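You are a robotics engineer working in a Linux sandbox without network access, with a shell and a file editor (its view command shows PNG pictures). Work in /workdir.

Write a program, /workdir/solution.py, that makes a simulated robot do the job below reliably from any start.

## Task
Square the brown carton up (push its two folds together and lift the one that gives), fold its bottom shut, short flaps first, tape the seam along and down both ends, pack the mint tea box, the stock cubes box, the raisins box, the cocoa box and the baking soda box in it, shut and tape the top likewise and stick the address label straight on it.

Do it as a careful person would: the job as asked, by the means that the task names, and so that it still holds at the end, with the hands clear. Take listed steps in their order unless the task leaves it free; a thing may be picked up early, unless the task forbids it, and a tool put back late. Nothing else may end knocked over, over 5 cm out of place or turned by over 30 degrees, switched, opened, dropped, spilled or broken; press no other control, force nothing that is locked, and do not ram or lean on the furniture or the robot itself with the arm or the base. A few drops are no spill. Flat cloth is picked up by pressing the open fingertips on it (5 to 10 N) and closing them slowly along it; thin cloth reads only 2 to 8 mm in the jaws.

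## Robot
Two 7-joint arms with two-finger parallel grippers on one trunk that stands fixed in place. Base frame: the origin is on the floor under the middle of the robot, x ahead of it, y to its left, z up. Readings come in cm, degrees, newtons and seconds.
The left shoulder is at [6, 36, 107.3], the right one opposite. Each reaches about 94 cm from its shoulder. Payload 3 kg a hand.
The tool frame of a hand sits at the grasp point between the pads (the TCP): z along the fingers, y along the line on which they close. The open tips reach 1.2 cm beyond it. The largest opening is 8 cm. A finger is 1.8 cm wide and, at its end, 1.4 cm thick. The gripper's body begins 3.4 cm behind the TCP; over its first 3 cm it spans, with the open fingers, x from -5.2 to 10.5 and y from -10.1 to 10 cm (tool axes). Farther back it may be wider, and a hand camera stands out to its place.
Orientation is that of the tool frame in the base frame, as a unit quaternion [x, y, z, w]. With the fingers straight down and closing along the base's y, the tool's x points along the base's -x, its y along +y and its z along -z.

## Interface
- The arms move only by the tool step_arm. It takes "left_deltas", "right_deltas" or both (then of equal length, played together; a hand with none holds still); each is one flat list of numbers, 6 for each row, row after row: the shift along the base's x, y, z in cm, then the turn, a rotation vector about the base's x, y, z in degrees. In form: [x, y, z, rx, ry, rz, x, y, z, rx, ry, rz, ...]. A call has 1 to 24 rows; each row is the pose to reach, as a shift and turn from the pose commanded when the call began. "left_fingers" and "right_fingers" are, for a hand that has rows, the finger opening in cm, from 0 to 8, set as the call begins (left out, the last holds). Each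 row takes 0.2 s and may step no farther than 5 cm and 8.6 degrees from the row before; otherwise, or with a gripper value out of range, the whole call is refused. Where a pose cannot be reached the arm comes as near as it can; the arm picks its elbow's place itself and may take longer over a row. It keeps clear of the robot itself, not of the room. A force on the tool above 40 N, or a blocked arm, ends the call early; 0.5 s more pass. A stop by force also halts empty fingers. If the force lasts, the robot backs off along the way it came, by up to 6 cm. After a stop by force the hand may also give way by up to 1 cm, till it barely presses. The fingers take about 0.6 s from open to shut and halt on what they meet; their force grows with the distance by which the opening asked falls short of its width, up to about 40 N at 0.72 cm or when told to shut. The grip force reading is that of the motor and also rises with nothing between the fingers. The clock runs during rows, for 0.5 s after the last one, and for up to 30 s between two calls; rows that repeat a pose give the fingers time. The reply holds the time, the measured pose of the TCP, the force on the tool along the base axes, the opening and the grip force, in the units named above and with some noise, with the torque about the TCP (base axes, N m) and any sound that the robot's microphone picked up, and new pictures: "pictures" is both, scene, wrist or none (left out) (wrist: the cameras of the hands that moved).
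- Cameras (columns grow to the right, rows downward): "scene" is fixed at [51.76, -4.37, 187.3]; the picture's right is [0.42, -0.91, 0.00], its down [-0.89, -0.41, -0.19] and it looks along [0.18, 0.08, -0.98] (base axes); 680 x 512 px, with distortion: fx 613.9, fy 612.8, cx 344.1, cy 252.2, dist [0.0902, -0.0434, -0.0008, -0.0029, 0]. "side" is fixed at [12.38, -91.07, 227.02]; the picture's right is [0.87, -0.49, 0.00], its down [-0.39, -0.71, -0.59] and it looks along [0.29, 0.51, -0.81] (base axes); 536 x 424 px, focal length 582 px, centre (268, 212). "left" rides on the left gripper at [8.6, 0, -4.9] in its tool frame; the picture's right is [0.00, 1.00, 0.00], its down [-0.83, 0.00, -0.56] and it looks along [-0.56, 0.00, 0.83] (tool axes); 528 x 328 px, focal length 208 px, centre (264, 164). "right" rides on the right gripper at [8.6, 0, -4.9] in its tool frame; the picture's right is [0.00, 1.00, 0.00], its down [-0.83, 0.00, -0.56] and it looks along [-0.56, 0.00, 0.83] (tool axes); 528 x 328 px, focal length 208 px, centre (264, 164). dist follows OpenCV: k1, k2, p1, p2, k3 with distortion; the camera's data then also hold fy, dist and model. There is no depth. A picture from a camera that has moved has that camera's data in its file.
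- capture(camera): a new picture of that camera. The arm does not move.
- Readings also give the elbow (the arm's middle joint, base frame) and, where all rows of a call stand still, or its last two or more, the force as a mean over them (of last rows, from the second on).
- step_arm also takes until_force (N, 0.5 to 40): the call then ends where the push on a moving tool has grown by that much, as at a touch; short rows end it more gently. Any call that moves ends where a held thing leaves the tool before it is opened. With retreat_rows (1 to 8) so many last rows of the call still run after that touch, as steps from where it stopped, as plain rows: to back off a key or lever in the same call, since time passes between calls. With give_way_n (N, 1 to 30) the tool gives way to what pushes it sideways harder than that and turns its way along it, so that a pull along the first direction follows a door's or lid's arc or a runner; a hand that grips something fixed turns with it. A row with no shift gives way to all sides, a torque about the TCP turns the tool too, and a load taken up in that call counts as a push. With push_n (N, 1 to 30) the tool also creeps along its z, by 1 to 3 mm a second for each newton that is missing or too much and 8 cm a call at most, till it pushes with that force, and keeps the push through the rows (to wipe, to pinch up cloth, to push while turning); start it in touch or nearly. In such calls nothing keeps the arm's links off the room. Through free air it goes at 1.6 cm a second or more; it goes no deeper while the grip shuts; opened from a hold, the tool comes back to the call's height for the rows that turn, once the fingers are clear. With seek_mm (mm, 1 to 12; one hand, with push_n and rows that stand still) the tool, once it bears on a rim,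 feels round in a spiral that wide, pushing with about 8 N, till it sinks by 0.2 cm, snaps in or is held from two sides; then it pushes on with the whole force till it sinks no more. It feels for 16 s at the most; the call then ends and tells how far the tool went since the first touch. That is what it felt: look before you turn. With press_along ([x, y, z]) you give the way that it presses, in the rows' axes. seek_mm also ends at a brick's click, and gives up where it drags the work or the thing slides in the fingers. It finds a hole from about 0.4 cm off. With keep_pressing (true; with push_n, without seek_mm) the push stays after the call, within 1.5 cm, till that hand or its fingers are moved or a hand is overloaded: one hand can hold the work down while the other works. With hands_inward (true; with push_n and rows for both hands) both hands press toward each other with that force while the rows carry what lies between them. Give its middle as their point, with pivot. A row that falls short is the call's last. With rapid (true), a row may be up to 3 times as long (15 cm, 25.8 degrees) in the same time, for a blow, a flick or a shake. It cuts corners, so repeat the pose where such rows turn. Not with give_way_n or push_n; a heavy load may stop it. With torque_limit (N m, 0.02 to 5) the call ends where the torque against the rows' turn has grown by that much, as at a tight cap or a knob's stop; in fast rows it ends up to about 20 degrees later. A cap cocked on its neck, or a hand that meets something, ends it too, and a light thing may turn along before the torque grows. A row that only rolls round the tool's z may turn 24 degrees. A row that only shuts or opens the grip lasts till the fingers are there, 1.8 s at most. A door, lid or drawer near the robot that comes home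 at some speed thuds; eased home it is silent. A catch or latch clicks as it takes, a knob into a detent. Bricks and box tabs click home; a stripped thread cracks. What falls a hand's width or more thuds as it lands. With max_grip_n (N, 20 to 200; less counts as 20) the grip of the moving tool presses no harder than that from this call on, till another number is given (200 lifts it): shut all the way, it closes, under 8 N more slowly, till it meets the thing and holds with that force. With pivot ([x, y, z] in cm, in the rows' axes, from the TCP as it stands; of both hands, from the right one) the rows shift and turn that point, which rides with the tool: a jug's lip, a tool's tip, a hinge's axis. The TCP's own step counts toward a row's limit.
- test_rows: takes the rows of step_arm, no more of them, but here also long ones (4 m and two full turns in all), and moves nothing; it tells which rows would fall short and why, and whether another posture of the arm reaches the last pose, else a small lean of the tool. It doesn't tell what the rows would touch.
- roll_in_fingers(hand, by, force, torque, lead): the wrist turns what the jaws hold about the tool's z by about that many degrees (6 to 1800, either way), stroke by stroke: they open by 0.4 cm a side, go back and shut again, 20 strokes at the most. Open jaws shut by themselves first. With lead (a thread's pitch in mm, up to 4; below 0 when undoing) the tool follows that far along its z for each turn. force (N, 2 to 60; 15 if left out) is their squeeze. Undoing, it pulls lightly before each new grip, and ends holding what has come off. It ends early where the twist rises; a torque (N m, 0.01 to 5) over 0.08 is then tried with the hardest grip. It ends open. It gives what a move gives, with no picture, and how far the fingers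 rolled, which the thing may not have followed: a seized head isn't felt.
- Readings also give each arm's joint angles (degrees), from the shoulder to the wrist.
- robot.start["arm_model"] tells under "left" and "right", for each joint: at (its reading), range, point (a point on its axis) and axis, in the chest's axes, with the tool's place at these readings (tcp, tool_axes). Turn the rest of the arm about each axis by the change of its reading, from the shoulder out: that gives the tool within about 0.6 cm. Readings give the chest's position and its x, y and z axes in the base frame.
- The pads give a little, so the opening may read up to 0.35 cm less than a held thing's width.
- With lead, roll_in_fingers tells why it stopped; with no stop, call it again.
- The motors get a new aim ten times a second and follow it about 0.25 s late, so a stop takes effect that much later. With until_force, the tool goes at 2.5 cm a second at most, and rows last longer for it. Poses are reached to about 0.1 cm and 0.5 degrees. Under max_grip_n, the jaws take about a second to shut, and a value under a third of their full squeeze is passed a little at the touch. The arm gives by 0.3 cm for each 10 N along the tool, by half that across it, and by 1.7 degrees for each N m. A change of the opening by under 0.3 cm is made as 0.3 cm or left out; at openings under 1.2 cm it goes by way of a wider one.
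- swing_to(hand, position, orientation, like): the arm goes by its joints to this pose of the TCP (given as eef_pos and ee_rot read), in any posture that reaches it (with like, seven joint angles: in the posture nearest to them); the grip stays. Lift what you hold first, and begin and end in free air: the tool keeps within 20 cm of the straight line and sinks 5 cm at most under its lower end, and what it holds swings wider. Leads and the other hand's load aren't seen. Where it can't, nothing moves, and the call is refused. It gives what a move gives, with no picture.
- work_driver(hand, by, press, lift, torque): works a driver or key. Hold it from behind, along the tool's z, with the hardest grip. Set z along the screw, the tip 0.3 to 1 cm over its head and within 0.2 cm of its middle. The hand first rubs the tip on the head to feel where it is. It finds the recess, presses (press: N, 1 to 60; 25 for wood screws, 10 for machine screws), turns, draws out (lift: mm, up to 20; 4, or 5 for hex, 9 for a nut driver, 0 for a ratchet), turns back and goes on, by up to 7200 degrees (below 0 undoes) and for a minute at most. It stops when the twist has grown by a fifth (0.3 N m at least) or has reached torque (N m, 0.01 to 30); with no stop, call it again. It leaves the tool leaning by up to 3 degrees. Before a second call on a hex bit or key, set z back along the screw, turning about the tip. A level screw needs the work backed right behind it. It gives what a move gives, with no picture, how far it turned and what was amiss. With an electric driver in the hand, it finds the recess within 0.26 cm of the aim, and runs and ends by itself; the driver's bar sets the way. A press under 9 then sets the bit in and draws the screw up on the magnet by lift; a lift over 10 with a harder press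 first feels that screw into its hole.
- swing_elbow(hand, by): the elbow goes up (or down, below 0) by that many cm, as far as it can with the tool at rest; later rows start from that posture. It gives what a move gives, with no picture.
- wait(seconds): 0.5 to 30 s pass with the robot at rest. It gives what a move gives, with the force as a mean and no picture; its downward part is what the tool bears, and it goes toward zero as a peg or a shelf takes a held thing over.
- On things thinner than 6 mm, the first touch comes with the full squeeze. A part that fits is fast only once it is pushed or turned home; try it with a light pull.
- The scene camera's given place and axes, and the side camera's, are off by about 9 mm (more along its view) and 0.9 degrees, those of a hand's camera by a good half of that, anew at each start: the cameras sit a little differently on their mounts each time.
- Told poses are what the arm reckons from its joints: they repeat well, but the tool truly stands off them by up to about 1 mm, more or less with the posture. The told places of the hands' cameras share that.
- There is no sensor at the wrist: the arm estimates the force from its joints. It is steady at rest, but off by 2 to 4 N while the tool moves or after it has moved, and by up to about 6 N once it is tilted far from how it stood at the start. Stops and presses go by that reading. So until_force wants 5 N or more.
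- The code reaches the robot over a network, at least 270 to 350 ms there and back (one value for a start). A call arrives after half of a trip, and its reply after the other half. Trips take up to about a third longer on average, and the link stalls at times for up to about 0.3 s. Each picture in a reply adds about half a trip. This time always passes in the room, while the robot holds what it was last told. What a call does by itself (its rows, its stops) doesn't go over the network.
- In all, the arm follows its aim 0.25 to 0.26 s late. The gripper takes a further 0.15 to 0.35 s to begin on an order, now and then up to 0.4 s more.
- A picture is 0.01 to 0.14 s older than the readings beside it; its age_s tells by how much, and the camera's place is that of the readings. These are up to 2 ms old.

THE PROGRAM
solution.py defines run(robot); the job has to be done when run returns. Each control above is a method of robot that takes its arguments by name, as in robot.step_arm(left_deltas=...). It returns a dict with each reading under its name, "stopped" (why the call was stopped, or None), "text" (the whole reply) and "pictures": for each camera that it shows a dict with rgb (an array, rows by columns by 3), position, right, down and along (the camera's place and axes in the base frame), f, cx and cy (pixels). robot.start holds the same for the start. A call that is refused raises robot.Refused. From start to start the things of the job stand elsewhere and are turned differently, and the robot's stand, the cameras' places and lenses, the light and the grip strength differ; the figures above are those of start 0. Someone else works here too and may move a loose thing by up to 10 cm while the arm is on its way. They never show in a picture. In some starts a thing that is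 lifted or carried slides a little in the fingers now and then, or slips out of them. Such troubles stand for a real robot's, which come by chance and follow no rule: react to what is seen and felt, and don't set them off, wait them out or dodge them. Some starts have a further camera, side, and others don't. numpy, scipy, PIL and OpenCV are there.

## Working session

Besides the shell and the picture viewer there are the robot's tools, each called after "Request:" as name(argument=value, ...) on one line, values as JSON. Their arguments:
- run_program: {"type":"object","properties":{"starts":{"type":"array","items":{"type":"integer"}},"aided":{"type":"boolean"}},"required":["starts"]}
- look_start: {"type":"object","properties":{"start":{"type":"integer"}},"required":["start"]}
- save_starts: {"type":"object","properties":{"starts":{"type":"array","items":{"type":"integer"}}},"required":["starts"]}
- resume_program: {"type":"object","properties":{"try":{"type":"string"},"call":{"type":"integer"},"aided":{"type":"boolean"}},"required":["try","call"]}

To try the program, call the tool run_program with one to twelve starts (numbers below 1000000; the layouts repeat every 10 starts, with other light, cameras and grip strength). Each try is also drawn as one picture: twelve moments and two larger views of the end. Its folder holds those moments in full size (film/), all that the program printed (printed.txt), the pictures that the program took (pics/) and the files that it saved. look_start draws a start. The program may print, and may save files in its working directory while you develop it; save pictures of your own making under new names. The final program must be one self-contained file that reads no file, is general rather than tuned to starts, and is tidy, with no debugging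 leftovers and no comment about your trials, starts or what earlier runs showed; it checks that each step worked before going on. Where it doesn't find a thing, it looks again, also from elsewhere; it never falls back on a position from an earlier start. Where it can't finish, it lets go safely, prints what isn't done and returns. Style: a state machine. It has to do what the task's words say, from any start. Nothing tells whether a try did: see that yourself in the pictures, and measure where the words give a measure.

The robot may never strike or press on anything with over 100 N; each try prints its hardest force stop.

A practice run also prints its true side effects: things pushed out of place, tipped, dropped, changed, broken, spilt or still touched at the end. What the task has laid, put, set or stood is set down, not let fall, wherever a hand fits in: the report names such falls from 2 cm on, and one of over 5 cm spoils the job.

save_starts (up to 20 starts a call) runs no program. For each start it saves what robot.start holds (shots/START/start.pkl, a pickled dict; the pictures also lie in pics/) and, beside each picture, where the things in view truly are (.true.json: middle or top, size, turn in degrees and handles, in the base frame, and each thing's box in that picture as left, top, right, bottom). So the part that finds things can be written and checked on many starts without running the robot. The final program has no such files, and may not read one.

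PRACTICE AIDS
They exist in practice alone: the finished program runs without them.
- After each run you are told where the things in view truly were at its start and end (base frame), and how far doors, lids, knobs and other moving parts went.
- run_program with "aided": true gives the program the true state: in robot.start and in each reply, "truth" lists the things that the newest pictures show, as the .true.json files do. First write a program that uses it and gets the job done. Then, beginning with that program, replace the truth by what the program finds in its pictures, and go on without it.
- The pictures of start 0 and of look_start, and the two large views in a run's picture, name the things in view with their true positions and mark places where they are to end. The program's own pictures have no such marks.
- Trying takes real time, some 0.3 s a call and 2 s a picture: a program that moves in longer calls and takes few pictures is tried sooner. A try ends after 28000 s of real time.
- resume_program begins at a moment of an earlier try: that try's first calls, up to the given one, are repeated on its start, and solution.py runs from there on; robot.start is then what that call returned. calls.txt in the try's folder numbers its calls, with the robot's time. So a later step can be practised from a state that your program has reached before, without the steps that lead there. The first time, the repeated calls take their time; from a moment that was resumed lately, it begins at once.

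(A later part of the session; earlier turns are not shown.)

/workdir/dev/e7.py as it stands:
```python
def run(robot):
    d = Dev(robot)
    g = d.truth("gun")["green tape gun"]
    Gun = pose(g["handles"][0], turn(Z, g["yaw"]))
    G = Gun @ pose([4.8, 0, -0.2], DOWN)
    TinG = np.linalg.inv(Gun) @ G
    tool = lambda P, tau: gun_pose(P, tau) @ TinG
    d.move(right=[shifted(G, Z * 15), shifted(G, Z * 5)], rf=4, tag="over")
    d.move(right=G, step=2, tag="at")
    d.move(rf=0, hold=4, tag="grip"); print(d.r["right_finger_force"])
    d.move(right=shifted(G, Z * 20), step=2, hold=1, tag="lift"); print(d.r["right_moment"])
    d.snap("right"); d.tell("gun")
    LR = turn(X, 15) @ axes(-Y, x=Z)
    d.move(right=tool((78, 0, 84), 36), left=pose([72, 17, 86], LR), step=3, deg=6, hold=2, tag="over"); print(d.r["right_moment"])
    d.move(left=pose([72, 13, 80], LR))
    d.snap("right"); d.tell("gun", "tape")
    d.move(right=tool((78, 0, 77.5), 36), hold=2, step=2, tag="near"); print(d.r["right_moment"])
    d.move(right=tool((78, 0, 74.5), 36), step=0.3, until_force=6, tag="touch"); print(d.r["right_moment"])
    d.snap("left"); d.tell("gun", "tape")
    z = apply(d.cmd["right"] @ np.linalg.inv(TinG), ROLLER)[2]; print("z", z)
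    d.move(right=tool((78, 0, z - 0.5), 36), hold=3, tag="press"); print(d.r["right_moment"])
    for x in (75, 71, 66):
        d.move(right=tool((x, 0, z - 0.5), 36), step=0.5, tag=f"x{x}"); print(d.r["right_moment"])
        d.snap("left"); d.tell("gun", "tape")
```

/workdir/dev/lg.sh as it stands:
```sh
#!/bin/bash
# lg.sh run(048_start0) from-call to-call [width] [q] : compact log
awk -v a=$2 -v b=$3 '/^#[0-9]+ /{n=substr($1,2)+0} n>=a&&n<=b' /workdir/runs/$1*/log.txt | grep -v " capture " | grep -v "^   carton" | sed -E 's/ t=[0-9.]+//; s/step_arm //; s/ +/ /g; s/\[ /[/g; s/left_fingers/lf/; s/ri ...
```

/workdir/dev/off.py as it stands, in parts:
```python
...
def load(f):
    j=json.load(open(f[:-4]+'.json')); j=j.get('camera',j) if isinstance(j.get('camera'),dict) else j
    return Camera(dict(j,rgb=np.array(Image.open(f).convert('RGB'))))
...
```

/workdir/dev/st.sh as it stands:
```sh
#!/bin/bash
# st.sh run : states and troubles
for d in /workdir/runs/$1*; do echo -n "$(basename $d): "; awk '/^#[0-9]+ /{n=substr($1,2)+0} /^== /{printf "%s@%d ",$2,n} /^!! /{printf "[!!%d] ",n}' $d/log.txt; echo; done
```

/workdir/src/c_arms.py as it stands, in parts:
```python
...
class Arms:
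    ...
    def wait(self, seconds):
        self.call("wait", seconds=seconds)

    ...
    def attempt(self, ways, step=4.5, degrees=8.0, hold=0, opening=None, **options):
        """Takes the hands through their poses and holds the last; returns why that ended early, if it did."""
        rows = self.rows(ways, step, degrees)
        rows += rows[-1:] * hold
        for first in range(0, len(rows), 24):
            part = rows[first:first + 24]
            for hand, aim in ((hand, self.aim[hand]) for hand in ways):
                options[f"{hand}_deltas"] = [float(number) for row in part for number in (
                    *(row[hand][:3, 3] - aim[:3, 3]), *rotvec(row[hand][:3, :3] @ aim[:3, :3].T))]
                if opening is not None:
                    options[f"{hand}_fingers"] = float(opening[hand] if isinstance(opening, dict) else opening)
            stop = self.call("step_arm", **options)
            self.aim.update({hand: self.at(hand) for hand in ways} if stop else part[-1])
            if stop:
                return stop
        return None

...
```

Request:
run_program(starts=[10,12,13,15,16,17,19], aided=true)

```text
start 10: the program ran to its end; ended at 458 s after 196 calls; force stops 7, the hardest at 40 N; side effects: none; picture: runs/052_start10/film.png
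truly, at the start (base frame, cm): mint tea box middle [76.3, 29.6, 76.0], turned 160.0 degrees; brown carton inside top [68.2, 10.3, 81.8], turned -103.0 degrees; stock cubes box middle [65.1, 37.7, 75.3], turned 131.0 degrees; raisins box middle [93.8, 38.0, 75.6], turned -46.0 degrees; cocoa box middle [76.9, 38.8, 76.0], turned 24.0 degrees; baking soda box middle [88.9, 29.0, 75.5], turned 17.0 degrees; address label middle [62.3, -39.7, 81.5], turned -101.0 degrees; brown carton right bottom flap middle [60.1, -6.9, 74.4], turned to -0.0 degrees (shut 90.0, open 0.0); brown carton back bottom flap middle [60.5, -3.4, 75.1], turned to 0.0 degrees (shut 90.0, open 0.0); brown carton right wall middle [68.4, -8.8, 74.4], turned to 2.0 degrees (shut 90.0, open 0.0); brown carton back wall middle [69.1, -5.4, 75.1], turned to 178.0 degrees (shut 90.0, open 0.0); brown carton back top flap middle [77.8, -7.3, 75.1], turned to 0.0 degrees (shut 90.0, open 0.0); brown carton front bottom flap middle [63.8, 11.2, 74.2], turned to 0.0 degrees (shut 90.0, open 0.0); label feeder middle [64.9, -40.1, 77.7], turned -101.0 degrees; brown carton left bottom flap middle [65.0, 14.6, 74.8], turned to 0.0 degrees (shut 90.0, open 0.0); green tape gun middle [80.2, -22.5, 76.9], turned -4.0 degrees
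truly, at the end (base frame, cm): brown carton middle [68.8, 6.9, 86.6], turned 170.0 degrees; mint tea box middle [76.3, 29.6, 76.0], turned 160.0 degrees; brown carton inside top [67.4, -0.7, 91.1], turned 170.0 degrees; stock cubes box middle [65.1, 37.7, 75.3], turned 131.0 degrees; raisins box middle [93.8, 38.0, 75.6], turned -46.0 degrees; cocoa box middle [76.9, 38.8, 76.0], turned 24.0 degrees; baking soda box middle [88.9, 29.0, 75.5], turned 17.0 degrees; address label middle [62.3, -39.7, 81.5], turned -101.0 degrees; label feeder middle [64.9, -40.1, 77.7], turned -101.0 degrees; brown carton right wall middle [56.1, 1.3, 86.6], turned to 87.4 degrees (shut 90.0, open 0.0); brown carton back wall middle [65.4, -8.1, 86.6], turned to 92.6 degrees (shut 90.0, open 0.0); brown carton right bottom flap middle [59.8, 0.5, 91.0], turned to 95.5 degrees (shut 90.0, open 0.0); brown carton back bottom flap middle [66.1, -4.4, 91.7], turned to 90.5 degrees (shut 90.0, open 0.0)
truly, parts that move: brown carton right bottom flap turns from 90 (shut) to 0 (open) degrees: -0 at the start, -0 to 154.5 on the way, 95.5 at the end; brown carton back bottom flap turns from 90 (shut) to 0 (open) degrees: 0 at the start, -2.4 to 90.5 on the way, 90.5 at the end; brown carton right wall turns from 90 (shut) to 0 (open) degrees: 2 at the start, 2 to 135 on the way, 87.4 at the end; brown carton back wall turns from 90 (shut) to 0 (open) degrees: 178 at the start, 45 to 178 on the way, 92.6 at the end; brown carton back top flap turns from 90 (shut) to 0 (open) degrees: 0 at the start, -1.2 to 1.7 on the way, -1.2 at the end; brown carton front bottom flap turns from 90 (shut) to 0 (open) degrees: 0 at the start, -1.5 to 90.4 on the way, 90.3 at the end; brown carton left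 bottom flap turns from 90 (shut) to 0 (open) degrees: 0 at the start, 0 to 153.2 on the way, 92.5 at the end; brown carton left wall turns from 90 (shut) to 0 (open) degrees: 2 at the start, 2 to 135 on the way, 87.4 at the end
square_up: a move ended early: stopped in row 4 (right hand): the force on the tool passed its limit at 40 N (the readings are from after the stop); the commanded pose is now the measured one
square_up: a move ended early: stopped in row 4 (right hand): the force on the tool passed its limit at 40 N (the readings are from after the stop); the commanded pose is now the measured one
square_up: a move ended early: stopped in row 4 (right hand): the force on the tool passed its limit at 40 N (the readings are from after the stop); the commanded pose is now the measured one
return_gun: a move ended early: stopped in row 1 (right hand): the held thing left the tool; the commanded pose is now the measured one
tape: a move ended early: stopped in row 4 (right hand): the held thing left the tool; the commanded pose is now the measured one
take_gun: a move ended early: stopped in row 10 (right hand): the force on the tool passed its limit at 40 N (the readings are from after the stop); the commanded pose is now the measured one
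take_gun: a move ended early: stopped in row 14 (right hand): the force on the tool passed its limit at 40 N (the readings are from after the stop); the commanded pose is now the measured one
take_gun: a move ended early: stopped in row 14 (right hand): the force on the tool passed its limit at 40 N (the readings are from after the stop); the commanded pose is now the measured one
take_gun: a move ended early: stopped in row 14 (right hand): the force on the tool passed its limit at 40 N (the readings are from after the stop); the commanded pose is now the measured one
Giving up: too many tries
Not done: tape its bottom; pack the boxes; fold its top shut; tape its top; stick the label on

start 12: the program ran to its end; ended at 946 s after 399 calls; force stops 0; side effects: none; picture: runs/052_start12/film.png
truly, at the start (base frame, cm): brown carton middle [67.9, -2.0, 74.2], turned -70.0 degrees; mint tea box middle [75.6, 26.7, 76.0], turned -86.0 degrees; brown carton inside top [63.7, -3.5, 81.8], turned -70.0 degrees; stock cubes box middle [63.5, 16.4, 75.3], turned -5.0 degrees; raisins box middle [65.0, 30.9, 75.6], turned 44.0 degrees; cocoa box middle [92.5, 30.8, 76.0], turned 11.0 degrees; baking soda box middle [88.5, 19.9, 75.5], turned 106.0 degrees; address label middle [65.4, -49.0, 81.5], turned -90.0 degrees; brown carton back bottom flap middle [64.6, -19.1, 75.1], turned to 0.0 degrees (shut 90.0, open 0.0); brown carton front bottom flap middle [59.5, -5.0, 74.2], turned to 0.0 degrees (shut 90.0, open 0.0); brown carton left bottom flap middle [58.7, -1.6, 74.8], turned to 0.0 degrees (shut 90.0, open 0.0); brown carton back wall middle [73.0, -16.1, 75.1], turned to 178.0 degrees (shut 90.0, open 0.0); brown carton left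 wall middle [66.7, 1.3, 74.8], turned to 2.0 degrees (shut 90.0, open 0.0); brown carton back top flap middle [81.3, -13.0, 75.1], turned to 0.0 degrees (shut 90.0, open 0.0); brown carton left top flap middle [74.7, 4.2, 74.8], turned to 0.0 degrees (shut 90.0, open 0.0); brown carton front top flap middle [76.2, 1.1, 74.2], turned to 0.0 degrees (shut 90.0, open 0.0)
truly, at the end (base frame, cm): brown carton middle [67.1, 6.6, 86.6], turned 169.0 degrees; mint tea box middle [75.6, 26.7, 76.0], turned -86.0 degrees; brown carton inside top [65.6, -1.0, 91.1], turned 169.0 degrees; stock cubes box middle [64.1, 22.5, 75.3], turned 1.0 degrees; raisins box middle [65.0, 30.9, 75.6], turned 44.0 degrees; cocoa box middle [92.5, 30.8, 76.0], turned 11.0 degrees; baking soda box middle [88.5, 19.9, 75.5], turned 106.0 degrees; address label middle [65.4, -49.0, 81.5], turned -89.0 degrees; brown carton back wall middle [63.5, -8.4, 86.6], turned to 92.5 degrees (shut 90.0, open 0.0); brown carton right wall middle [54.3, 1.2, 86.6], turned to 87.5 degrees (shut 90.0, open 0.0); brown carton right bottom flap middle [58.0, 0.3, 91.3], turned to 89.9 degrees (shut 90.0, open 0.0); brown carton back bottom flap middle [64.2, -4.6, 91.7], turned to 90.1 degrees (shut 90.0, open 0.0)
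truly, parts that move: brown carton back bottom flap turns from 90 (shut) to 0 (open) degrees: 0 at the start, -2.4 to 90.3 on the way, 90.1 at the end; brown carton front bottom flap turns from 90 (shut) to 0 (open) degrees: 0 at the start, -1.4 to 90.3 on the way, 90.2 at the end; brown carton left bottom flap turns from 90 (shut) to 0 (open) degrees: 0 at the start, 0 to 158.6 on the way, 95.5 at the end; brown carton back wall turns from 90 (shut) to 0 (open) degrees: 178 at the start, 45 to 178 on the way, 92.5 at the end; brown carton left wall turns from 90 (shut) to 0 (open) degrees: 2 at the start, 2 to 135 on the way, 87.5 at the end; brown carton back top flap turns from 90 (shut) to 0 (open) degrees: 0 at the start, 0 to 1.3 on the way, 0.9 at the end; brown carton left top flap turns from 90 (shut) to 0 (open) degrees: 0 at the start, 0 to 0 on the way, 0 at the end; brown carton front top flap turns from 90 (shut) to 0 (open) degrees: 0 at the start, 0 to 1.1 on the way, 0.1 at the end
take_gun: a move ended early: stopped in row 4 (right hand): the held thing left the tool; the commanded pose is now the measured one
return_gun: a move ended early: stopped in row 4 (right hand): the held thing left the tool; the commanded pose is now the measured one
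check_tape: tape is missing
return_gun: a move ended early: stopped in row 24 (right hand): the held thing left the tool; the commanded pose is now the measured one
take_gun: the fingers do not get round the gun's handle
tape: the roller does not meet the carton
tape: the roller does not meet the carton
take_gun: the fingers do not get round the gun's handle
take_gun: the fingers do not get round the gun's handle
Giving up: too many tries
Not done: tape its bottom; pack the boxes; fold its top shut; tape its top; stick the label on

start 13: the program ran to its end; ended at 270 s after 114 calls; force stops 3, the hardest at 58 N; side effects: none; picture: runs/052_start13/film.png
truly, at the start (base frame, cm): brown carton middle [71.0, 20.5, 74.2], turned -90.0 degrees; mint tea box middle [57.7, 35.3, 76.0], turned -165.0 degrees; brown carton inside top [66.5, 20.5, 81.8], turned -90.0 degrees; stock cubes box middle [62.7, 50.3, 75.3], turned -129.0 degrees; raisins box middle [88.7, 26.0, 75.6], turned -89.0 degrees; cocoa box middle [69.6, 39.8, 76.0], turned -124.0 degrees; baking soda box middle [84.0, 48.5, 75.5], turned -159.0 degrees; address label middle [61.5, -28.0, 81.5], turned -90.0 degrees; brown carton back bottom flap middle [62.1, 5.5, 75.1], turned to 0.0 degrees (shut 90.0, open 0.0); brown carton back wall middle [71.0, 5.5, 75.1], turned to 178.0 degrees (shut 90.0, open 0.0); green tape gun middle [72.9, -14.5, 76.9], turned 0.0 degrees; brown carton back top flap middle [79.9, 5.5, 75.1], turned to 0.0 degrees (shut 90.0, open 0.0); brown carton front bottom flap middle [62.1, 20.5, 74.2], turned to 0.0 degrees (shut 90.0, open 0.0); brown carton left bottom flap middle [62.5, 24.0, 74.8], turned to 0.0 degrees (shut 90.0, open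 0.0); brown carton left wall middle [71.0, 24.0, 74.8], turned to 2.0 degrees (shut 90.0, open 0.0); label feeder middle [64.1, -28.0, 77.7], turned -90.0 degrees
truly, at the end (base frame, cm): brown carton middle [25.2, 50.2, 0.2], turned -25.0 degrees; mint tea box middle [73.0, 50.2, 76.0], turned -179.0 degrees; stock cubes box middle [62.7, 50.3, 75.3], turned -129.0 degrees; raisins box middle [88.7, 26.0, 75.6], turned -89.0 degrees; cocoa box middle [83.2, 38.2, 76.0], turned -179.0 degrees; baking soda box middle [84.0, 48.5, 75.5], turned -159.0 degrees; address label middle [61.5, -28.0, 81.5], turned -90.0 degrees; label feeder middle [64.1, -28.0, 77.7], turned -90.0 degrees
truly, parts that move: brown carton back bottom flap turns from 90 (shut) to 0 (open) degrees: 0 at the start, -2.6 to 9.8 on the way, 9.7 at the end; brown carton back wall turns from 90 (shut) to 0 (open) degrees: 178 at the start, 45 to 178 on the way, 90.3 at the end; brown carton back top flap turns from 90 (shut) to 0 (open) degrees: 0 at the start, -1 to 0.9 on the way, -0.8 at the end; brown carton front bottom flap turns from 90 (shut) to 0 (open) degrees: 0 at the start, -1.5 to 9.2 on the way, 8.7 at the end; brown carton left bottom flap turns from 90 (shut) to 0 (open) degrees: 0 at the start, 0 to 124.3 on the way, 74 at the end; brown carton left wall turns from 90 (shut) to 0 (open) degrees: 2 at the start, 2 to 135 on the way, 89.7 at the end; brown carton right wall turns from 90 (shut) to 0 (open) degrees: 2 at the start, 2 to 135 on the way, 89.7 at the end; brown carton right bottom flap turns from 90 (shut) to 0 (open) degrees: -0 at the start, -0 to 172 on the way, 103.6 at the end
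fold_long_flaps: a move ended early: stopped in row 8 (right hand): the force on the tool passed its limit at 49 N (the readings are from after the stop); the commanded pose is now the measured one
fold_long_flaps: a move ended early: stopped in row 7 (right hand): the force on the tool passed its limit at 52 N (the readings are from after the stop); the commanded pose is now the measured one
Giving up: a move ended early: stopped in row 11 (left hand): the force on the tool passed its limit at 58 N (the readings are from after the stop) (hand on the other arm); the commanded pose is now the measured one
Not done: fold its bottom shut; tape its bottom; pack the boxes; fold its top shut; tape its top; stick the label on

start 15: the program ran to its end; ended at 912 s after 386 calls; force stops 0; side effects: none; picture: runs/052_start15/film.png
truly, at the start (base frame, cm): brown carton middle [71.0, 10.5, 74.2], turned -90.0 degrees; mint tea box middle [62.8, 29.2, 76.0], turned 9.0 degrees; brown carton inside top [66.5, 10.5, 81.8], turned -90.0 degrees; stock cubes box middle [54.2, 34.7, 75.3], turned 86.0 degrees; raisins box middle [75.8, 28.9, 75.6], turned 68.0 degrees; cocoa box middle [81.0, 42.4, 76.0], turned 73.0 degrees; baking soda box middle [87.4, 31.5, 75.5], turned -64.0 degrees; address label middle [61.5, -38.0, 81.5], turned -90.0 degrees; brown carton left bottom flap middle [62.5, 14.0, 74.8], turned to 0.0 degrees (shut 90.0, open 0.0); brown carton front bottom flap middle [62.1, 10.5, 74.2], turned to 0.0 degrees (shut 90.0, open 0.0); brown carton left wall middle [71.0, 14.0, 74.8], turned to 2.0 degrees (shut 90.0, open 0.0); brown carton back bottom flap middle [62.1, -4.5, 75.1], turned to 0.0 degrees (shut 90.0, open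 0.0); brown carton right bottom flap middle [62.5, -8.0, 74.4], turned to -0.0 degrees (shut 90.0, open 0.0); brown carton left top flap middle [79.5, 14.0, 74.8], turned to 0.0 degrees (shut 90.0, open 0.0); brown carton front top flap middle [79.9, 10.5, 74.2], turned to 0.0 degrees (shut 90.0, open 0.0)
truly, at the end (base frame, cm): brown carton middle [65.5, 6.4, 79.2], turned -12.0 degrees; mint tea box middle [64.9, 2.6, 76.6], turned -12.0 degrees; brown carton inside top [63.9, -1.1, 74.8], turned -12.0 degrees; stock cubes box middle [63.5, -4.6, 75.8], turned 168.0 degrees; raisins box middle [75.8, 28.9, 75.6], turned 68.0 degrees; cocoa box middle [81.0, 42.4, 76.0], turned 73.0 degrees; baking soda box middle [87.4, 31.5, 75.5], turned -64.0 degrees; address label middle [61.5, -38.0, 81.5], turned -90.0 degrees; brown carton back top flap middle [62.3, -11.4, 87.0], turned to -44.6 degrees (shut 90.0, open 0.0); label feeder middle [64.1, -38.0, 77.7], turned -90.0 degrees; brown carton left top flap middle [51.9, 1.4, 87.5], turned to -21.3 degrees (shut 90.0, open 0.0); brown carton front top flap middle [66.1, 9.0, 87.1], turned to -43.9 degrees (shut 90.0, open 0.0); yellow ramekin middle [61.0, -53.0, 75.6], turned -90.0 degrees
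truly, parts that move: brown carton left bottom flap turns from 90 (shut) to 0 (open) degrees: 0 at the start, 0 to 154.7 on the way, 89.9 at the end; brown carton front bottom flap turns from 90 (shut) to 0 (open) degrees: 0 at the start, -1.5 to 90.4 on the way, 90.2 at the end; brown carton left wall turns from 90 (shut) to 0 (open) degrees: 2 at the start, 2 to 135 on the way, 87.4 at the end; brown carton back bottom flap turns from 90 (shut) to 0 (open) degrees: 0 at the start, -2.4 to 90.4 on the way, 90 at the end; brown carton right bottom flap turns from 90 (shut) to 0 (open) degrees: -0 at the start, -0 to 155.4 on the way, 89.9 at the end; brown carton left top flap turns from 90 (shut) to 0 (open) degrees: 0 at the start, -41.4 to 0 on the way, -21.3 at the end; brown carton front top flap turns from 90 (shut) to 0 (open) degrees: 0 at the start, -77.8 to 1.7 on the way, -43.9 at the end; brown carton right wall turns from 90 (shut) to 0 (open) degrees: 2 at the start, 2 to 135 on the way, 87.4 at the end
check_tape: tape is missing
check_tape: tape is missing
pack: the left arm does not reach that far
pack: the left arm does not reach that far
pack: the left arm does not reach that far
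pack: the left arm does not reach that far
Giving up: too many tries
Not done: pack the boxes; fold its top shut; tape its top; stick the label on

start 16: the program ran to its end; ended at 883 s after 375 calls; force stops 0; side effects: none; picture: runs/052_start16/film.png
truly, at the start (base frame, cm): brown carton middle [64.7, 11.6, 74.2], turned -82.0 degrees; mint tea box middle [60.7, 31.1, 76.0], turned 122.0 degrees; brown carton inside top [60.3, 11.0, 81.8], turned -82.0 degrees; stock cubes box middle [58.1, 41.6, 75.3], turned -165.0 degrees; raisins box middle [73.4, 32.3, 75.6], turned 95.0 degrees; cocoa box middle [70.2, 41.3, 76.0], turned -153.0 degrees; baking soda box middle [86.9, 29.4, 75.5], turned 37.0 degrees; address label middle [63.2, -39.3, 81.5], turned -84.0 degrees; brown carton back wall middle [66.9, -3.2, 75.1], turned to 178.0 degrees (shut 90.0, open 0.0); brown carton back top flap middle [75.6, -1.9, 75.1], turned to 0.0 degrees (shut 90.0, open 0.0); brown carton back bottom flap middle [58.1, -4.5, 75.1], turned to 0.0 degrees (shut 90.0, open 0.0); green tape gun middle [69.1, -23.8, 76.9], turned -1.0 degrees; brown carton front top flap middle [73.5, 12.9, 74.2], turned to 0.0 degrees (shut 90.0, open 0.0); brown carton left wall middle [64.2, 15.1, 74.8], turned to 2.0 degrees (shut 90.0, open 0.0); brown carton front bottom flap middle [55.9, 10.4, 74.2], turned to 0.0 degrees (shut 90.0, open 0.0); brown carton left top flap middle [72.6, 16.3, 74.8], turned to 0.0 degrees (shut 90.0, open 0.0)
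truly, at the end (base frame, cm): brown carton middle [66.7, 6.2, 86.6], turned 169.0 degrees; mint tea box middle [80.9, 41.2, 76.0], turned 89.0 degrees; brown carton inside top [65.3, -1.3, 91.1], turned 169.0 degrees; stock cubes box middle [58.1, 41.6, 75.3], turned -165.0 degrees; raisins box middle [73.4, 32.3, 75.6], turned 95.0 degrees; cocoa box middle [70.2, 41.3, 76.0], turned -153.0 degrees; baking soda box middle [86.9, 29.4, 75.5], turned 37.0 degrees; address label middle [63.2, -39.3, 81.5], turned -84.0 degrees; label feeder middle [65.8, -39.1, 77.7], turned -84.0 degrees; brown carton back wall middle [63.4, -8.8, 86.6], turned to 92.2 degrees (shut 90.0, open 0.0); brown carton right wall middle [54.0, 0.8, 86.6], turned to 87.8 degrees (shut 90.0, open 0.0); brown carton back bottom flap middle [64.1, -5.0, 91.7], turned to 90.2 degrees (shut 90.0, open 0.0); brown carton right bottom flap middle [57.8, 0.0, 91.2], turned to 91.6 degrees (shut 90.0, open 0.0); yellow ramekin middle [61.0, -53.0, 75.6], turned -90.0 degrees
truly, parts that move: brown carton back wall turns from 90 (shut) to 0 (open) degrees: 178 at the start, 45 to 178 on the way, 92.2 at the end; brown carton back top flap turns from 90 (shut) to 0 (open) degrees: 0 at the start, -0.1 to 1.3 on the way, 0.6 at the end; brown carton back bottom flap turns from 90 (shut) to 0 (open) degrees: 0 at the start, -2.3 to 90.4 on the way, 90.2 at the end; brown carton front top flap turns from 90 (shut) to 0 (open) degrees: 0 at the start, 0 to 1 on the way, 0.7 at the end; brown carton left wall turns from 90 (shut) to 0 (open) degrees: 2 at the start, 2 to 135 on the way, 87.8 at the end; brown carton front bottom flap turns from 90 (shut) to 0 (open) degrees: 0 at the start, -1.5 to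 90.5 on the way, 90.4 at the end; brown carton left top flap turns from 90 (shut) to 0 (open) degrees: 0 at the start, 0 to 0 on the way, 0 at the end; brown carton left bottom flap turns from 90 (shut) to 0 (open) degrees: 0 at the start, 0 to 156.6 on the way, 94.2 at the end
check_tape: tape is missing
check_tape: tape is missing
check_tape: tape is missing
check_tape: tape is missing
Giving up: too many tries
Not done: tape its bottom; pack the boxes; fold its top shut; tape its top; stick the label on

start 17: the program ran to its end; ended at 529 s after 229 calls; force stops 0; side effects: none; picture: runs/052_start17/film.png
truly, at the start (base frame, cm): brown carton middle [68.4, 10.9, 74.2], turned -78.0 degrees; mint tea box middle [63.6, 31.1, 76.0], turned 95.0 degrees; brown carton inside top [64.0, 10.0, 81.8], turned -78.0 degrees; stock cubes box middle [92.8, 29.0, 75.3], turned 89.0 degrees; raisins box middle [77.1, 30.0, 75.6], turned 73.0 degrees; cocoa box middle [74.3, 39.8, 76.0], turned -95.0 degrees; baking soda box middle [92.9, 38.8, 75.5], turned -155.0 degrees; address label middle [66.5, -39.2, 81.5], turned -99.0 degrees; brown carton back bottom flap middle [62.7, -5.6, 75.1], turned to 0.0 degrees (shut 90.0, open 0.0); brown carton front bottom flap middle [59.7, 9.1, 74.2], turned to 0.0 degrees (shut 90.0, open 0.0); brown carton left bottom flap middle [59.3, 12.6, 74.8], turned to 0.0 degrees (shut 90.0, open 0.0); brown carton back wall middle [71.4, -3.8, 75.1], turned to 178.0 degrees (shut 90.0, open 0.0); brown carton left wall middle [67.7, 14.3, 74.8], turned to 2.0 degrees (shut 90.0, open 0.0); brown carton back top flap middle [80.1, -2.0, 75.1], turned to 0.0 degrees (shut 90.0, open 0.0); brown carton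 front top flap middle [77.1, 12.7, 74.2], turned to 0.0 degrees (shut 90.0, open 0.0); brown carton left top flap middle [76.0, 16.1, 74.8], turned to 0.0 degrees (shut 90.0, open 0.0)
truly, at the end (base frame, cm): brown carton middle [68.6, 6.1, 79.2], turned -14.0 degrees; mint tea box middle [67.9, 2.3, 76.6], turned -14.0 degrees; brown carton inside top [66.8, -1.4, 74.8], turned -14.0 degrees; stock cubes box middle [92.8, 29.0, 75.3], turned 89.0 degrees; raisins box middle [77.1, 30.0, 75.6], turned 73.0 degrees; cocoa box middle [74.3, 39.8, 76.0], turned -95.0 degrees; baking soda box middle [92.9, 38.8, 75.5], turned -155.0 degrees; address label middle [66.5, -39.2, 81.5], turned -99.0 degrees; brown carton back top flap middle [65.0, -11.6, 87.0], turned to -45.5 degrees (shut 90.0, open 0.0); brown carton left top flap middle [54.9, 1.4, 87.5], turned to -20.4 degrees (shut 90.0, open 0.0); label feeder middle [69.1, -39.6, 77.7], turned -99.0 degrees
truly, parts that move: brown carton back bottom flap turns from 90 (shut) to 0 (open) degrees: 0 at the start, -2.4 to 90.4 on the way, 90 at the end; brown carton front bottom flap turns from 90 (shut) to 0 (open) degrees: 0 at the start, -1.5 to 90.4 on the way, 90.3 at the end; brown carton left bottom flap turns from 90 (shut) to 0 (open) degrees: 0 at the start, -0.1 to 157.5 on the way, 92.2 at the end; brown carton back wall turns from 90 (shut) to 0 (open) degrees: 178 at the start, 45.4 to 178 on the way, 92.6 at the end; brown carton left wall turns from 90 (shut) to 0 (open) degrees: 2 at the start, 2 to 134.6 on the way, 87.4 at the end; brown carton back top flap turns from 90 (shut) to 0 (open) degrees: 0 at the start, -78.7 to 0.9 on the way, -45.5 at the end; brown carton front top flap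 turns from 90 (shut) to 0 (open) degrees: 0 at the start, -79.2 to 1.4 on the way, -45.9 at the end; brown carton left top flap turns from 90 (shut) to 0 (open) degrees: 0 at the start, -39.7 to 0 on the way, -20.4 at the end
spread_flaps: a move ended early: out of reach
pack: the stock cubes box cannot be reached
pack: the stock cubes box cannot be reached
pack: the stock cubes box cannot be reached
pack: the stock cubes box cannot be reached
Giving up: too many tries
Not done: pack the boxes; fold its top shut; tape its top; stick the label on

start 19: the program ran to its end; ended at 873 s after 369 calls; force stops 0; side effects: none; picture: runs/052_start19/film.png
truly, at the start (base frame, cm): mint tea box middle [88.3, 26.6, 76.0], turned 0.0 degrees; brown carton inside top [66.5, 5.5, 81.8], turned -90.0 degrees; stock cubes box middle [63.3, 37.8, 75.3], turned -98.0 degrees; raisins box middle [73.5, 26.0, 75.6], turned -38.0 degrees; cocoa box middle [83.9, 36.7, 76.0], turned -64.0 degrees; baking soda box middle [89.7, 19.0, 75.5], turned -88.0 degrees; address label middle [61.5, -43.0, 81.5], turned -90.0 degrees; brown carton back bottom flap middle [62.1, -9.5, 75.1], turned to 0.0 degrees (shut 90.0, open 0.0); brown carton right bottom flap middle [62.5, -13.0, 74.4], turned to -0.0 degrees (shut 90.0, open 0.0); brown carton front bottom flap middle [62.1, 5.5, 74.2], turned to 0.0 degrees (shut 90.0, open 0.0); brown carton left bottom flap middle [62.5, 9.0, 74.8], turned to 0.0 degrees (shut 90.0, open 0.0); brown carton back wall middle [71.0, -9.5, 75.1], turned to 178.0 degrees (shut 90.0, open 0.0); brown carton right wall middle [71.0, -13.0, 74.4], turned to 2.0 degrees (shut 90.0, open 0.0); brown carton left wall middle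 [71.0, 9.0, 74.8], turned to 2.0 degrees (shut 90.0, open 0.0); brown carton back top flap middle [79.9, -9.5, 75.1], turned to 0.0 degrees (shut 90.0, open 0.0); green tape gun middle [72.9, -29.5, 76.9], turned 0.0 degrees
truly, at the end (base frame, cm): brown carton middle [66.4, 6.2, 86.6], turned 169.0 degrees; mint tea box middle [88.3, 26.6, 76.0], turned 0.0 degrees; brown carton inside top [65.0, -1.3, 91.1], turned 169.0 degrees; stock cubes box middle [63.3, 37.8, 75.3], turned -98.0 degrees; raisins box middle [64.0, 26.5, 75.6], turned -28.0 degrees; cocoa box middle [83.9, 36.7, 76.0], turned -64.0 degrees; baking soda box middle [89.7, 19.0, 75.5], turned -88.0 degrees; address label middle [61.5, -43.0, 81.5], turned -90.0 degrees; label feeder middle [64.1, -43.0, 77.7], turned -90.0 degrees; brown carton back wall middle [62.9, -8.7, 86.6], turned to 92.5 degrees (shut 90.0, open 0.0); brown carton right wall middle [53.7, 0.9, 86.6], turned to 87.5 degrees (shut 90.0, open 0.0); brown carton back bottom flap middle [63.6, -5.0, 91.7], turned to 90.2 degrees (shut 90.0, open 0.0); brown carton right bottom flap middle [57.4, 0.0, 91.1], turned to 93.3 degrees (shut 90.0, open 0.0)
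truly, parts that move: brown carton back bottom flap turns from 90 (shut) to 0 (open) degrees: 0 at the start, -2.3 to 90.4 on the way, 90.2 at the end; brown carton right bottom flap turns from 90 (shut) to 0 (open) degrees: -0 at the start, -0 to 155.2 on the way, 93.3 at the end; brown carton front bottom flap turns from 90 (shut) to 0 (open) degrees: 0 at the start, -1.5 to 90.4 on the way, 90.3 at the end; brown carton left bottom flap turns from 90 (shut) to 0 (open) degrees: 0 at the start, 0 to 153.3 on the way, 92.1 at the end; brown carton back wall turns from 90 (shut) to 0 (open) degrees: 178 at the start, 45 to 178 on the way, 92.5 at the end; brown carton right wall turns from 90 (shut) to 0 (open) degrees: 2 at the start, 2 to 135 on the way, 87.5 at the end; brown carton left wall turns from 90 (shut) to 0 (open) degrees: 2 at the start, 2 to 135 on the way, 87.5 at the end; brown carton back top flap turns from 90 (shut) to 0 (open) degrees: 0 at the start, -0.1 to 1.4 on the way, 0.9 at the end
check_tape: tape is missing
check_tape: tape is missing
check_tape: tape is missing
check_tape: tape is missing
Giving up: too many tries
Not done: tape its bottom; pack the boxes; fold its top shut; tape its top; stick the label on
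```

```bash
cd /workdir/dev; ./st.sh 052_start10; ./st.sh 052_start12; for s in 10 12; do grep -B3 -A0 "^#.*left the tool" /workdir/runs/052_start$s/log.txt | grep -E "^#|^==|--" | sed -E 's/ t=([0-9.]+)/ t\1/; s/step_arm //; s/ +/ /g; s/ q=\[[^]]*\]//; s/; the commanded.*//; s/\(right hand\)//; s/: the force on the tool changed.*//' | cut -c1-190; done
```

```text
052_start10: survey@0 make_room@14 slide_flat@14 make_room@24 slide_flat@24 square_up@24 [!!27] make_room@33 slide_flat@33 square_up@33 [!!36] make_room@42 slide_flat@42 square_up@42 [!!45] make_room@51 slide_flat@51 square_up@51 stand_up@67 fold_short_flaps@85 fold_long_flaps@95 take_gun@105 tape@112 return_gun@139 [!!142] take_gun@149 tape@156 [!!164] take_gun@170 [!!174] take_gun@179 [!!181] take_gun@186 [!!188] take_gun@193 [!!195] 
052_start12: survey@0 make_room@14 slide_flat@24 make_room@34 slide_flat@34 square_up@34 stand_up@50 fold_short_flaps@69 fold_long_flaps@79 take_gun@89 [!!104] take_gun@110 tape@127 return_gun@154 [!!156] take_gun@162 tape@177 return_gun@204 check_tape@215 [!!227] take_gun@232 tape@247 return_gun@274 [!!275] take_gun@282 [!!306] take_gun@311 tape@328 [!!342] take_gun@352 tape@359 [!!373] take_gun@383 [!!388] take_gun@393 [!!398] 
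== return_gun
#140 t333.9 |r n=24 p=[ 76.8 -24.3 93.7] F=[ 0.5 -0.2 -5.9] M=[-0.03, 0.18, 0.02] o=2.18 stops so far: 3, the hardest at 40 N
#141 t335.5 |r n=4 p=[ 76.9 -24.2 80.3] F=[ 0.1 -0.5 0.1] M=[0.05, -0.03, -0.03] o=2.33 stops so far: 3, the hardest at 40 N
#142 until_force=7 t336.4 |r n=23 p=[ 76.8 -24.2 79.9] F=[1.3 0.4 0.1] M=[-0.03, 0.05, 0.07] o=0.0 stops so far: 3, the hardest at 40 N ; stopped in row 1 : the held thing left the tool
--
#161 swing_elbow hand=right by=25 t377.3 |r n=0 p=[ 86.5 -4.9 113.7] F=[ 2.4 3.3 -2.5] M=[-0.38, 0.34, 0.41] o=2.18 right hand out of reach, approached as far as the arm can: row 1 ; stops s
#162 left_fingers=4.0 t380.6 |l n=12 p=[ 58.8 0.1 100.4] F=[ 0.8 0.2 -0.6] M=[0.06, 0.18, -0.13] o=3.99 stops so far: 3, the hardest at 40 N
#163 t383.4 |l n=10 p=[58.9 0. 93.3] F=[2.2 0.9 7.4] M=[-0.05, 0.42, 0.09] o=3.99 stops so far: 3, the hardest at 40 N
#164 t385.6 |r n=5 p=[ 85.6 -4.8 106.9] F=[2.5 5.1 2.9] M=[-0.41, 0.21, 0.42] o=0.0 heard: thud ; stops so far: 3, the hardest at 40 N ; stopped in row 4 : the held thing left the tool
#101 t230.0 |r n=4 p=[ 74.3 -31.9 80.4] F=[0.3 2.3 1.2] M=[-0.14, 0.1, 0.08] o=4.18 
#102 until_force=10 t232.3 |r n=6 p=[ 74.3 -31.9 76.9] F=[0.3 0.9 1.1] M=[-0.02, 0.13, 0.05] o=4.18 
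#103 right_fingers=0.0 t234.4 |r n=4 p=[ 74.2 -31.9 76.9] F=[0.7 0.8 1.3] M=[-0.2, 0.39, 0.19] o=2.2 
#104 t236.2 |r n=4 p=[ 74.3 -31.9 84.9] F=[ 1. 0.3 -0.4] M=[-0.02, 0.21, 0.02] o=0.0 stopped in row 4 : the held thing left the tool
--
== return_gun
#155 t363.7 |r n=24 p=[ 74.3 -32. 93.8] F=[ 1. 0.6 -4.6] M=[-0.12, 0.46, -0.13] o=2.2 
#156 t365.6 |r n=4 p=[ 74.3 -32. 79.9] F=[-1.5 1.8 1.2] M=[-0.3, 0.04, -0.08] o=0.0 stopped in row 4 : the held thing left the tool
--
#274 t652.2 |l n=7 p=[ 74.1 20. 101.5] F=[-0.4 0.1 1. ] M=[0.1, 0.04, -0.02] o=6.5 
== return_gun
#275 t658.1 |r n=24 p=[ 74.5 -31.7 93.9] F=[-0.2 -0.6 -1.7] M=[-0.08, 0.14, -0.13] o=0.0 heard: thud ; stopped in row 24 : the held thing left the tool
```

```bash
cd /workdir/dev; cat > /workdir/solution.py <<'E'
import numpy as np
def run(robot):
    def show(r, what):
        g=[t for t in r.get("truth",[]) if "gun" in t["name"]]
        print(what, r["clock"], r["right_eef_pos"], "o",r["right_opening"],"grip",r["right_finger_force"],"F",r["right_wrist_force"],"M",r["right_moment"], [(t["centre"],t["yaw"],t["tilt"]) for t in g], r["stopped"])
    show(robot.wait(seconds=0.5),"start")
    for k in range(4):
        show(robot.step_arm(right_deltas=[v for n in range(1,5) for v in (0,0,0.5*n,0,0,0)], pictures="wrist"),"up")
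    robot.wait(seconds=5)
    show(robot.step_arm(right_deltas=[0]*6, pictures="wrist"),"rest")
E
python3 - <<'E'
import json,glob
for s in range(10):
    d=json.load(open(glob.glob(f'/workdir/shots/{s}/pics/*scene.true.json')[0])); d=d if isinstance(d,list) else d.get('things',d)
    if s in(0,3): print([t['name'] for t in d if 'carton' not in t['name'] and 'box' not in t['name']])
E
```

```text
['address label', 'label feeder', 'green tape gun']
['address label', 'label feeder', 'green tape gun']
```

Request:
resume_program(try="runs/052_start12", call=103, aided=true)

```text
start 12: the program ran to its end; ended at 250 s after 7 calls; force stops 0; side effects: none; picture: runs/053_start12/film.png
truly, at the start (base frame, cm): brown carton middle [67.9, -2.0, 74.2], turned -70.0 degrees; mint tea box middle [75.6, 26.7, 76.0], turned -86.0 degrees; brown carton inside top [63.7, -3.5, 81.8], turned -70.0 degrees; stock cubes box middle [63.5, 16.4, 75.3], turned -5.0 degrees; raisins box middle [65.0, 30.9, 75.6], turned 44.0 degrees; cocoa box middle [92.5, 30.8, 76.0], turned 11.0 degrees; baking soda box middle [88.5, 19.9, 75.5], turned 106.0 degrees; address label middle [65.4, -49.0, 81.5], turned -90.0 degrees; brown carton back bottom flap middle [64.6, -19.1, 75.1], turned to 0.0 degrees (shut 90.0, open 0.0); brown carton front bottom flap middle [59.5, -5.0, 74.2], turned to 0.0 degrees (shut 90.0, open 0.0); brown carton left bottom flap middle [58.7, -1.6, 74.8], turned to 0.0 degrees (shut 90.0, open 0.0); brown carton back wall middle [73.0, -16.1, 75.1], turned to 178.0 degrees (shut 90.0, open 0.0); brown carton left wall middle [66.7, 1.3, 74.8], turned to 2.0 degrees (shut 90.0, open 0.0); brown carton back top flap middle [81.3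, -13.0, 75.1], turned to 0.0 degrees (shut 90.0, open 0.0); brown carton left top flap middle [74.7, 4.2, 74.8], turned to 0.0 degrees (shut 90.0, open 0.0); brown carton front top flap middle [76.2, 1.1, 74.2], turned to 0.0 degrees (shut 90.0, open 0.0)
truly, at the end (base frame, cm): brown carton middle [68.3, 6.6, 86.6], turned 168.0 degrees; mint tea box middle [75.6, 26.7, 76.0], turned -86.0 degrees; brown carton inside top [66.7, -0.9, 91.1], turned 168.0 degrees; stock cubes box middle [64.1, 22.5, 75.3], turned 1.0 degrees; raisins box middle [65.0, 30.9, 75.6], turned 44.0 degrees; cocoa box middle [92.5, 30.8, 76.0], turned 11.0 degrees; baking soda box middle [88.5, 19.9, 75.5], turned 106.0 degrees; address label middle [65.4, -49.0, 81.5], turned -90.0 degrees; green tape gun middle [76.5, -31.4, 76.9], turned -2.0 degrees; label feeder middle [68.0, -49.0, 77.7], turned -90.0 degrees; brown carton back wall middle [64.5, -8.2, 86.6], turned to 92.6 degrees (shut 90.0, open 0.0); brown carton back top flap middle [64.5, -8.2, 77.8], turned to 0.7 degrees (shut 90.0, open 0.0); brown carton left wall middle [77.3, -3.1, 86.6], turned to 87.4 degrees (shut 90.0, open 0.0); brown carton back bottom flap middle [65.1, -5.4, 94.1], turned to 50.6 degrees (shut 90.0, open 0.0); brown carton left top flap middle [77.3, -3.1, 78.2], turned to 0.0 degrees (shut 90.0, open 0.0); brown carton left bottom flap middle [73.6, -2.2, 90.9], turned to 95.9 degrees (shut 90.0, open 0.0)
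truly, parts that move: brown carton back bottom flap turns from 90 (shut) to 0 (open) degrees: 0 at the start, -2.4 to 87.8 on the way, 50.6 at the end; brown carton front bottom flap turns from 90 (shut) to 0 (open) degrees: 0 at the start, -1.5 to 86.1 on the way, 49.6 at the end; brown carton left bottom flap turns from 90 (shut) to 0 (open) degrees: 0 at the start, 0 to 158.6 on the way, 95.9 at the end; brown carton back wall turns from 90 (shut) to 0 (open) degrees: 178 at the start, 45 to 178 on the way, 92.6 at the end; brown carton left wall turns from 90 (shut) to 0 (open) degrees: 2 at the start, 2 to 135 on the way, 87.4 at the end; brown carton back top flap turns from 90 (shut) to 0 (open) degrees: 0 at the start, 0 to 0.7 on the way, 0.7 at the end; brown carton left top flap turns from 90 (shut) to 0 (open) degrees: 0 at the start, 0 to 0 on the way, 0 at the end; brown carton front top flap turns from 90 (shut) to 0 (open) degrees: 0 at the start, 0 to 0.8 on the way, 0.8 at the end
start 235.7 [74.26, -31.87, 76.94] o 2.2 grip 36.1 F [0.7, 0.1, 0.9] M [-0.02, 0.29, -0.01] [([78.1, -30.1, 76.9], 0.0, 0)] None
up 237.4 [74.29, -31.83, 78.91] o 2.2 grip 36.1 F [1.2, 0.9, -2.9] M [-0.17, 0.47, -0.11] [([78.1, -30.1, 78.9], 0.0, 0)] None
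up 239.2 [74.25, -31.83, 80.86] o 2.2 grip 36.4 F [-0.9, 0.8, -4.3] M [-0.26, 0.03, -0.12] [([78.1, -30.1, 80.9], 0.0, 0)] None
up 241.0 [74.3, -31.82, 82.89] o 0.0 grip 24.6 F [2.2, -0.6, 1.5] M [-0.01, 0.13, -0.14] [([76.5, -31.4, 76.9], -2.0, 0)] stopped in row 4 (right hand): the held thing left the tool; the commanded pose is now the measured one
up 242.8 [74.32, -31.84, 84.9] o 0.0 grip 24.1 F [0.8, 2.1, 1.1] M [-0.31, 0.16, -0.21] [([76.5, -31.4, 76.9], -2.0, 0)] None
rest 249.9 [74.34, -31.83, 84.91] o 0.0 grip 24.0 F [0.8, 2.1, 1.1] M [-0.3, 0.14, -0.2] [([76.5, -31.4, 76.9], -2.0, 0)] None
```

```bash
cd /workdir/dev; for s in 16 19 15; do echo S$s; awk '/^== tape/{f=1;c++} /^== return_gun/{f=0} f&&c<=2' /workdir/runs/052_start$s/log.txt | grep -E "^#[0-9]+ step_arm" | sed -E 's/step_arm//; s/ t=[0-9.]+//; s/ [qM]=\[[^]]*\]//g; s/ o=[0-9.]+//; s/ +/ /g; s/; stopped in.*//; s/ n=[0-9]+//; s/\[ /[/g; s/until_force=6/T/' | grep -E "rip|snap|T " -B0 | cut -c1-100 | awk '{printf "%-78s", $0} NR%2==0{print ""}'; echo; done; ./lg.sh 052_start16 128 150 120 | tail -14
```

```text
S16
#114 |r p=[78.9 -4.4 104.9] F=[3. 3. -4.8] heard: rip                         #115 |r p=[78.8 -4.3 110. ] F=[2.4 2.7 -3.6] heard: rip, rip                  
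--                                                                            #117 T |r p=[75.1 -3.4 111.2] F=[-0.4 1.9 -1.7] stopped in row 16 (right hand): the force on the too
#118 |r p=[69.4 -2. 111.2] F=[-0.1 2.1 3.7] heard: rip, rip                   --                                                                            
#123 |r p=[56.6 0.9 110.4] F=[-4.8 3.9 -4.7] heard: rip, rip, rip             --                                                                            
#127 T |r p=[35.9 5.8 97.2] F=[-3.1 2.4 -6.1] heard: rip                      --                                                                            
#129 |r p=[45.1 3.6 103.3] F=[-1.3 3. -6.6] heard: snap                       --                                                                            
#182 |r p=[79.7 -4.6 105. ] F=[3.4 1.7 -6. ] heard: rip                       #183 |r p=[79.6 -4.6 109.8] F=[2.1 2.1 -5. ] heard: rip                       
--                                                                            #185 T |r p=[75.8 -3.7 111.3] F=[-0.2 2.5 -0.9] heard: rip                    
#186 |r p=[70. -2.5 111.3] F=[0. 2.1 3.5] heard: rip, rip                     --                                                                            
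#191 |r p=[57.3 0.3 110.7] F=[-3.8 3.3 -0.5] heard: rip, rip, rip             --                                                                            
#195 T |r p=[36.2 4.7 97.3] F=[-2.3 3.6 -5.3] heard: rip                      --                                                                            
#197 |r p=[45.6 2.6 103.6] F=[-2.2 3.4 -6.8] heard: snap                      
S19
#104 |r p=[79.2 -4.3 105. ] F=[7.3 -2.4 -6.3] heard: rip                      #105 |r p=[79.2 -4.2 109.9] F=[5.2 -1.4 -3.3] heard: rip                      
#106 |r p=[75.4 -3.4 112.2] F=[0.6 0.3 -4.8] heard: rip                       #107 T |r p=[75.4 -3.4 111.2] F=[0. -1.4 -3.1] stopped in row 14 (right hand): the force on the tool
#108 |r p=[69.6 -2.1 111.2] F=[1.5 -0.4 3.1] heard: rip, rip                  --                                                                            
#113 |r p=[56.9 0.7 110.7] F=[-2.4 1.2 0.2] heard: rip, rip, rip              --                                                                            
#117 T |r p=[35.9 5.2 97.3] F=[-0.6 -0.1 -5.5] heard: rip                     --                                                                            
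#120 |r p=[35.4 5.3 103.4] F=[-0.2 -0.9 -5.3] heard: snap                     --                                                                            
#172 |r p=[80. -4.5 105. ] F=[7.1 -1.9 -4.2] heard: rip                       #173 |r p=[80. -4.5 109.9] F=[4.1 -1.3 -3.8] heard: rip                       
#174 |r p=[76.1 -3.7 112.3] F=[-0.4 -0.6 -5.6] heard: rip                     #175 T |r p=[76.1 -3.7 111.3] F=[0.6 0.6 -0.1] stopped in row 14 (right hand): the force on the tool
#176 |r p=[70.3 -2.6 111.3] F=[1.9 -1.4 4.5] heard: rip, rip                  --                                                                            
#181 |r p=[57.4 -0.2 110.6] F=[-2.6 -0.6 0.1] heard: rip, rip, rip            --                                                                            
#185 T |r p=[36.4 3.6 97.2] F=[-0.7 -1. -5.9] heard: rip                      --                                                                            
#188 |r p=[35.8 3.7 103.4] F=[0.5 -0.8 -5.7] heard: snap                      
S15
#114 |r p=[79.4 -4.5 104.9] F=[6.2 1. -3.7] heard: rip                        #115 |r p=[79.4 -4.4 109.9] F=[2.4 -0.1 -2.2] heard: rip, rip                 
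--                                                                            #117 T |r p=[75.7 -3.6 111.1] F=[0.9 0.8 1.8] stopped in row 17 (right hand): the force on the tool 
#118 |r p=[69.9 -2.3 111. ] F=[0.7 2.3 6.9] heard: rip, rip                   --                                                                            
#123 |r p=[57.3 0.3 110.7] F=[1.1 -0.6 6.9] heard: rip, rip, rip              --                                                                            
#127 T |r p=[36. 4.9 97.2] F=[-0.9 0.3 -3.6] heard: rip                       --                                                                            
#129 |r p=[45.3 2.9 103.3] F=[0. 0.8 -3.6] heard: snap                        --                                                                            
#182 |r p=[80.2 -4.2 104.9] F=[5. -1.4 -2.7] heard: rip                       #183 |r p=[80.2 -4.2 109.8] F=[2.7 -0.2 -0.5] heard: rip                      
#184 |r p=[76.5 -3.3 112.2] F=[1.8 2.1 -2.5] heard: rip                       #185 T |r p=[76.4 -3.2 111. ] F=[1.7 1.5 1.7] stopped in row 17 (right hand): the force on the tool 
#186 |r p=[70.7 -1.9 110.9] F=[0. 1.2 6.8] heard: rip, rip                    --                                                                            
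#191 |r p=[58. 0.8 110.6] F=[1.7 0.3 8.1] heard: rip, rip, rip                --                                                                            
#195 T |r p=[37. 5.4 97.2] F=[-1.3 -0.1 -2.2] heard: rip                      --                                                                            
#197 |r p=[46.2 3.4 103.2] F=[-0.7 0.6 -2.8] heard: snap                      
#135 rf=4.2 |r p=[64.5 -21.5 77.0] F=[-1.1 1.5 1.2] 
#136 |r p=[64.5 -21.5 82.0] F=[-1.6 2.1 -1.3] 
#137 |r p=[64.3 -21.5 81.8] F=[-2.2 1.8 -1.0] 
#138 until_force=10 |r p=[64.3 -21.5 78.4] F=[-2.6 1.5 0.4] 
#139 rf=0.0 |r p=[64.3 -21.5 78.4] F=[-2.6 1.5 0.2] 
#140 |r p=[65.3 -25.5 78.4] F=[-3.8 1.3 -2.0] 
#141 rf=4.2 |r p=[65.3 -25.5 78.4] F=[-3.5 0.4 -1.9] 
#142 |r p=[65.3 -25.5 83.3] F=[-2.9 1.6 -1.1] 
== check_tape
#143 |l p=[59.4 15.7 108.0] F=[0.2 -0.6 -0.2] |r p=[52.4 -13.4 107.9] F=[-1.4 1.9 -2.0] 
 fit carton 3 views [64.3 -0.8 -13.2 88.1 90.0 90.0 90.0 90.0] -> [65.0 -1.3 -12.0 87.9 91.0 90.0 87.4 90.0] 0.86
#147 |r p=[35.9 -34.0 106.0] F=[-1.2 2.6 -1.3] 
#148 lf=8.0 |l p=[52.9 1.3 99.9] F=[0.1 0.4 0.4] 
#150 |l p=[36.0 34.0 106.] F=[1.3 -1.3 0.5] 
```

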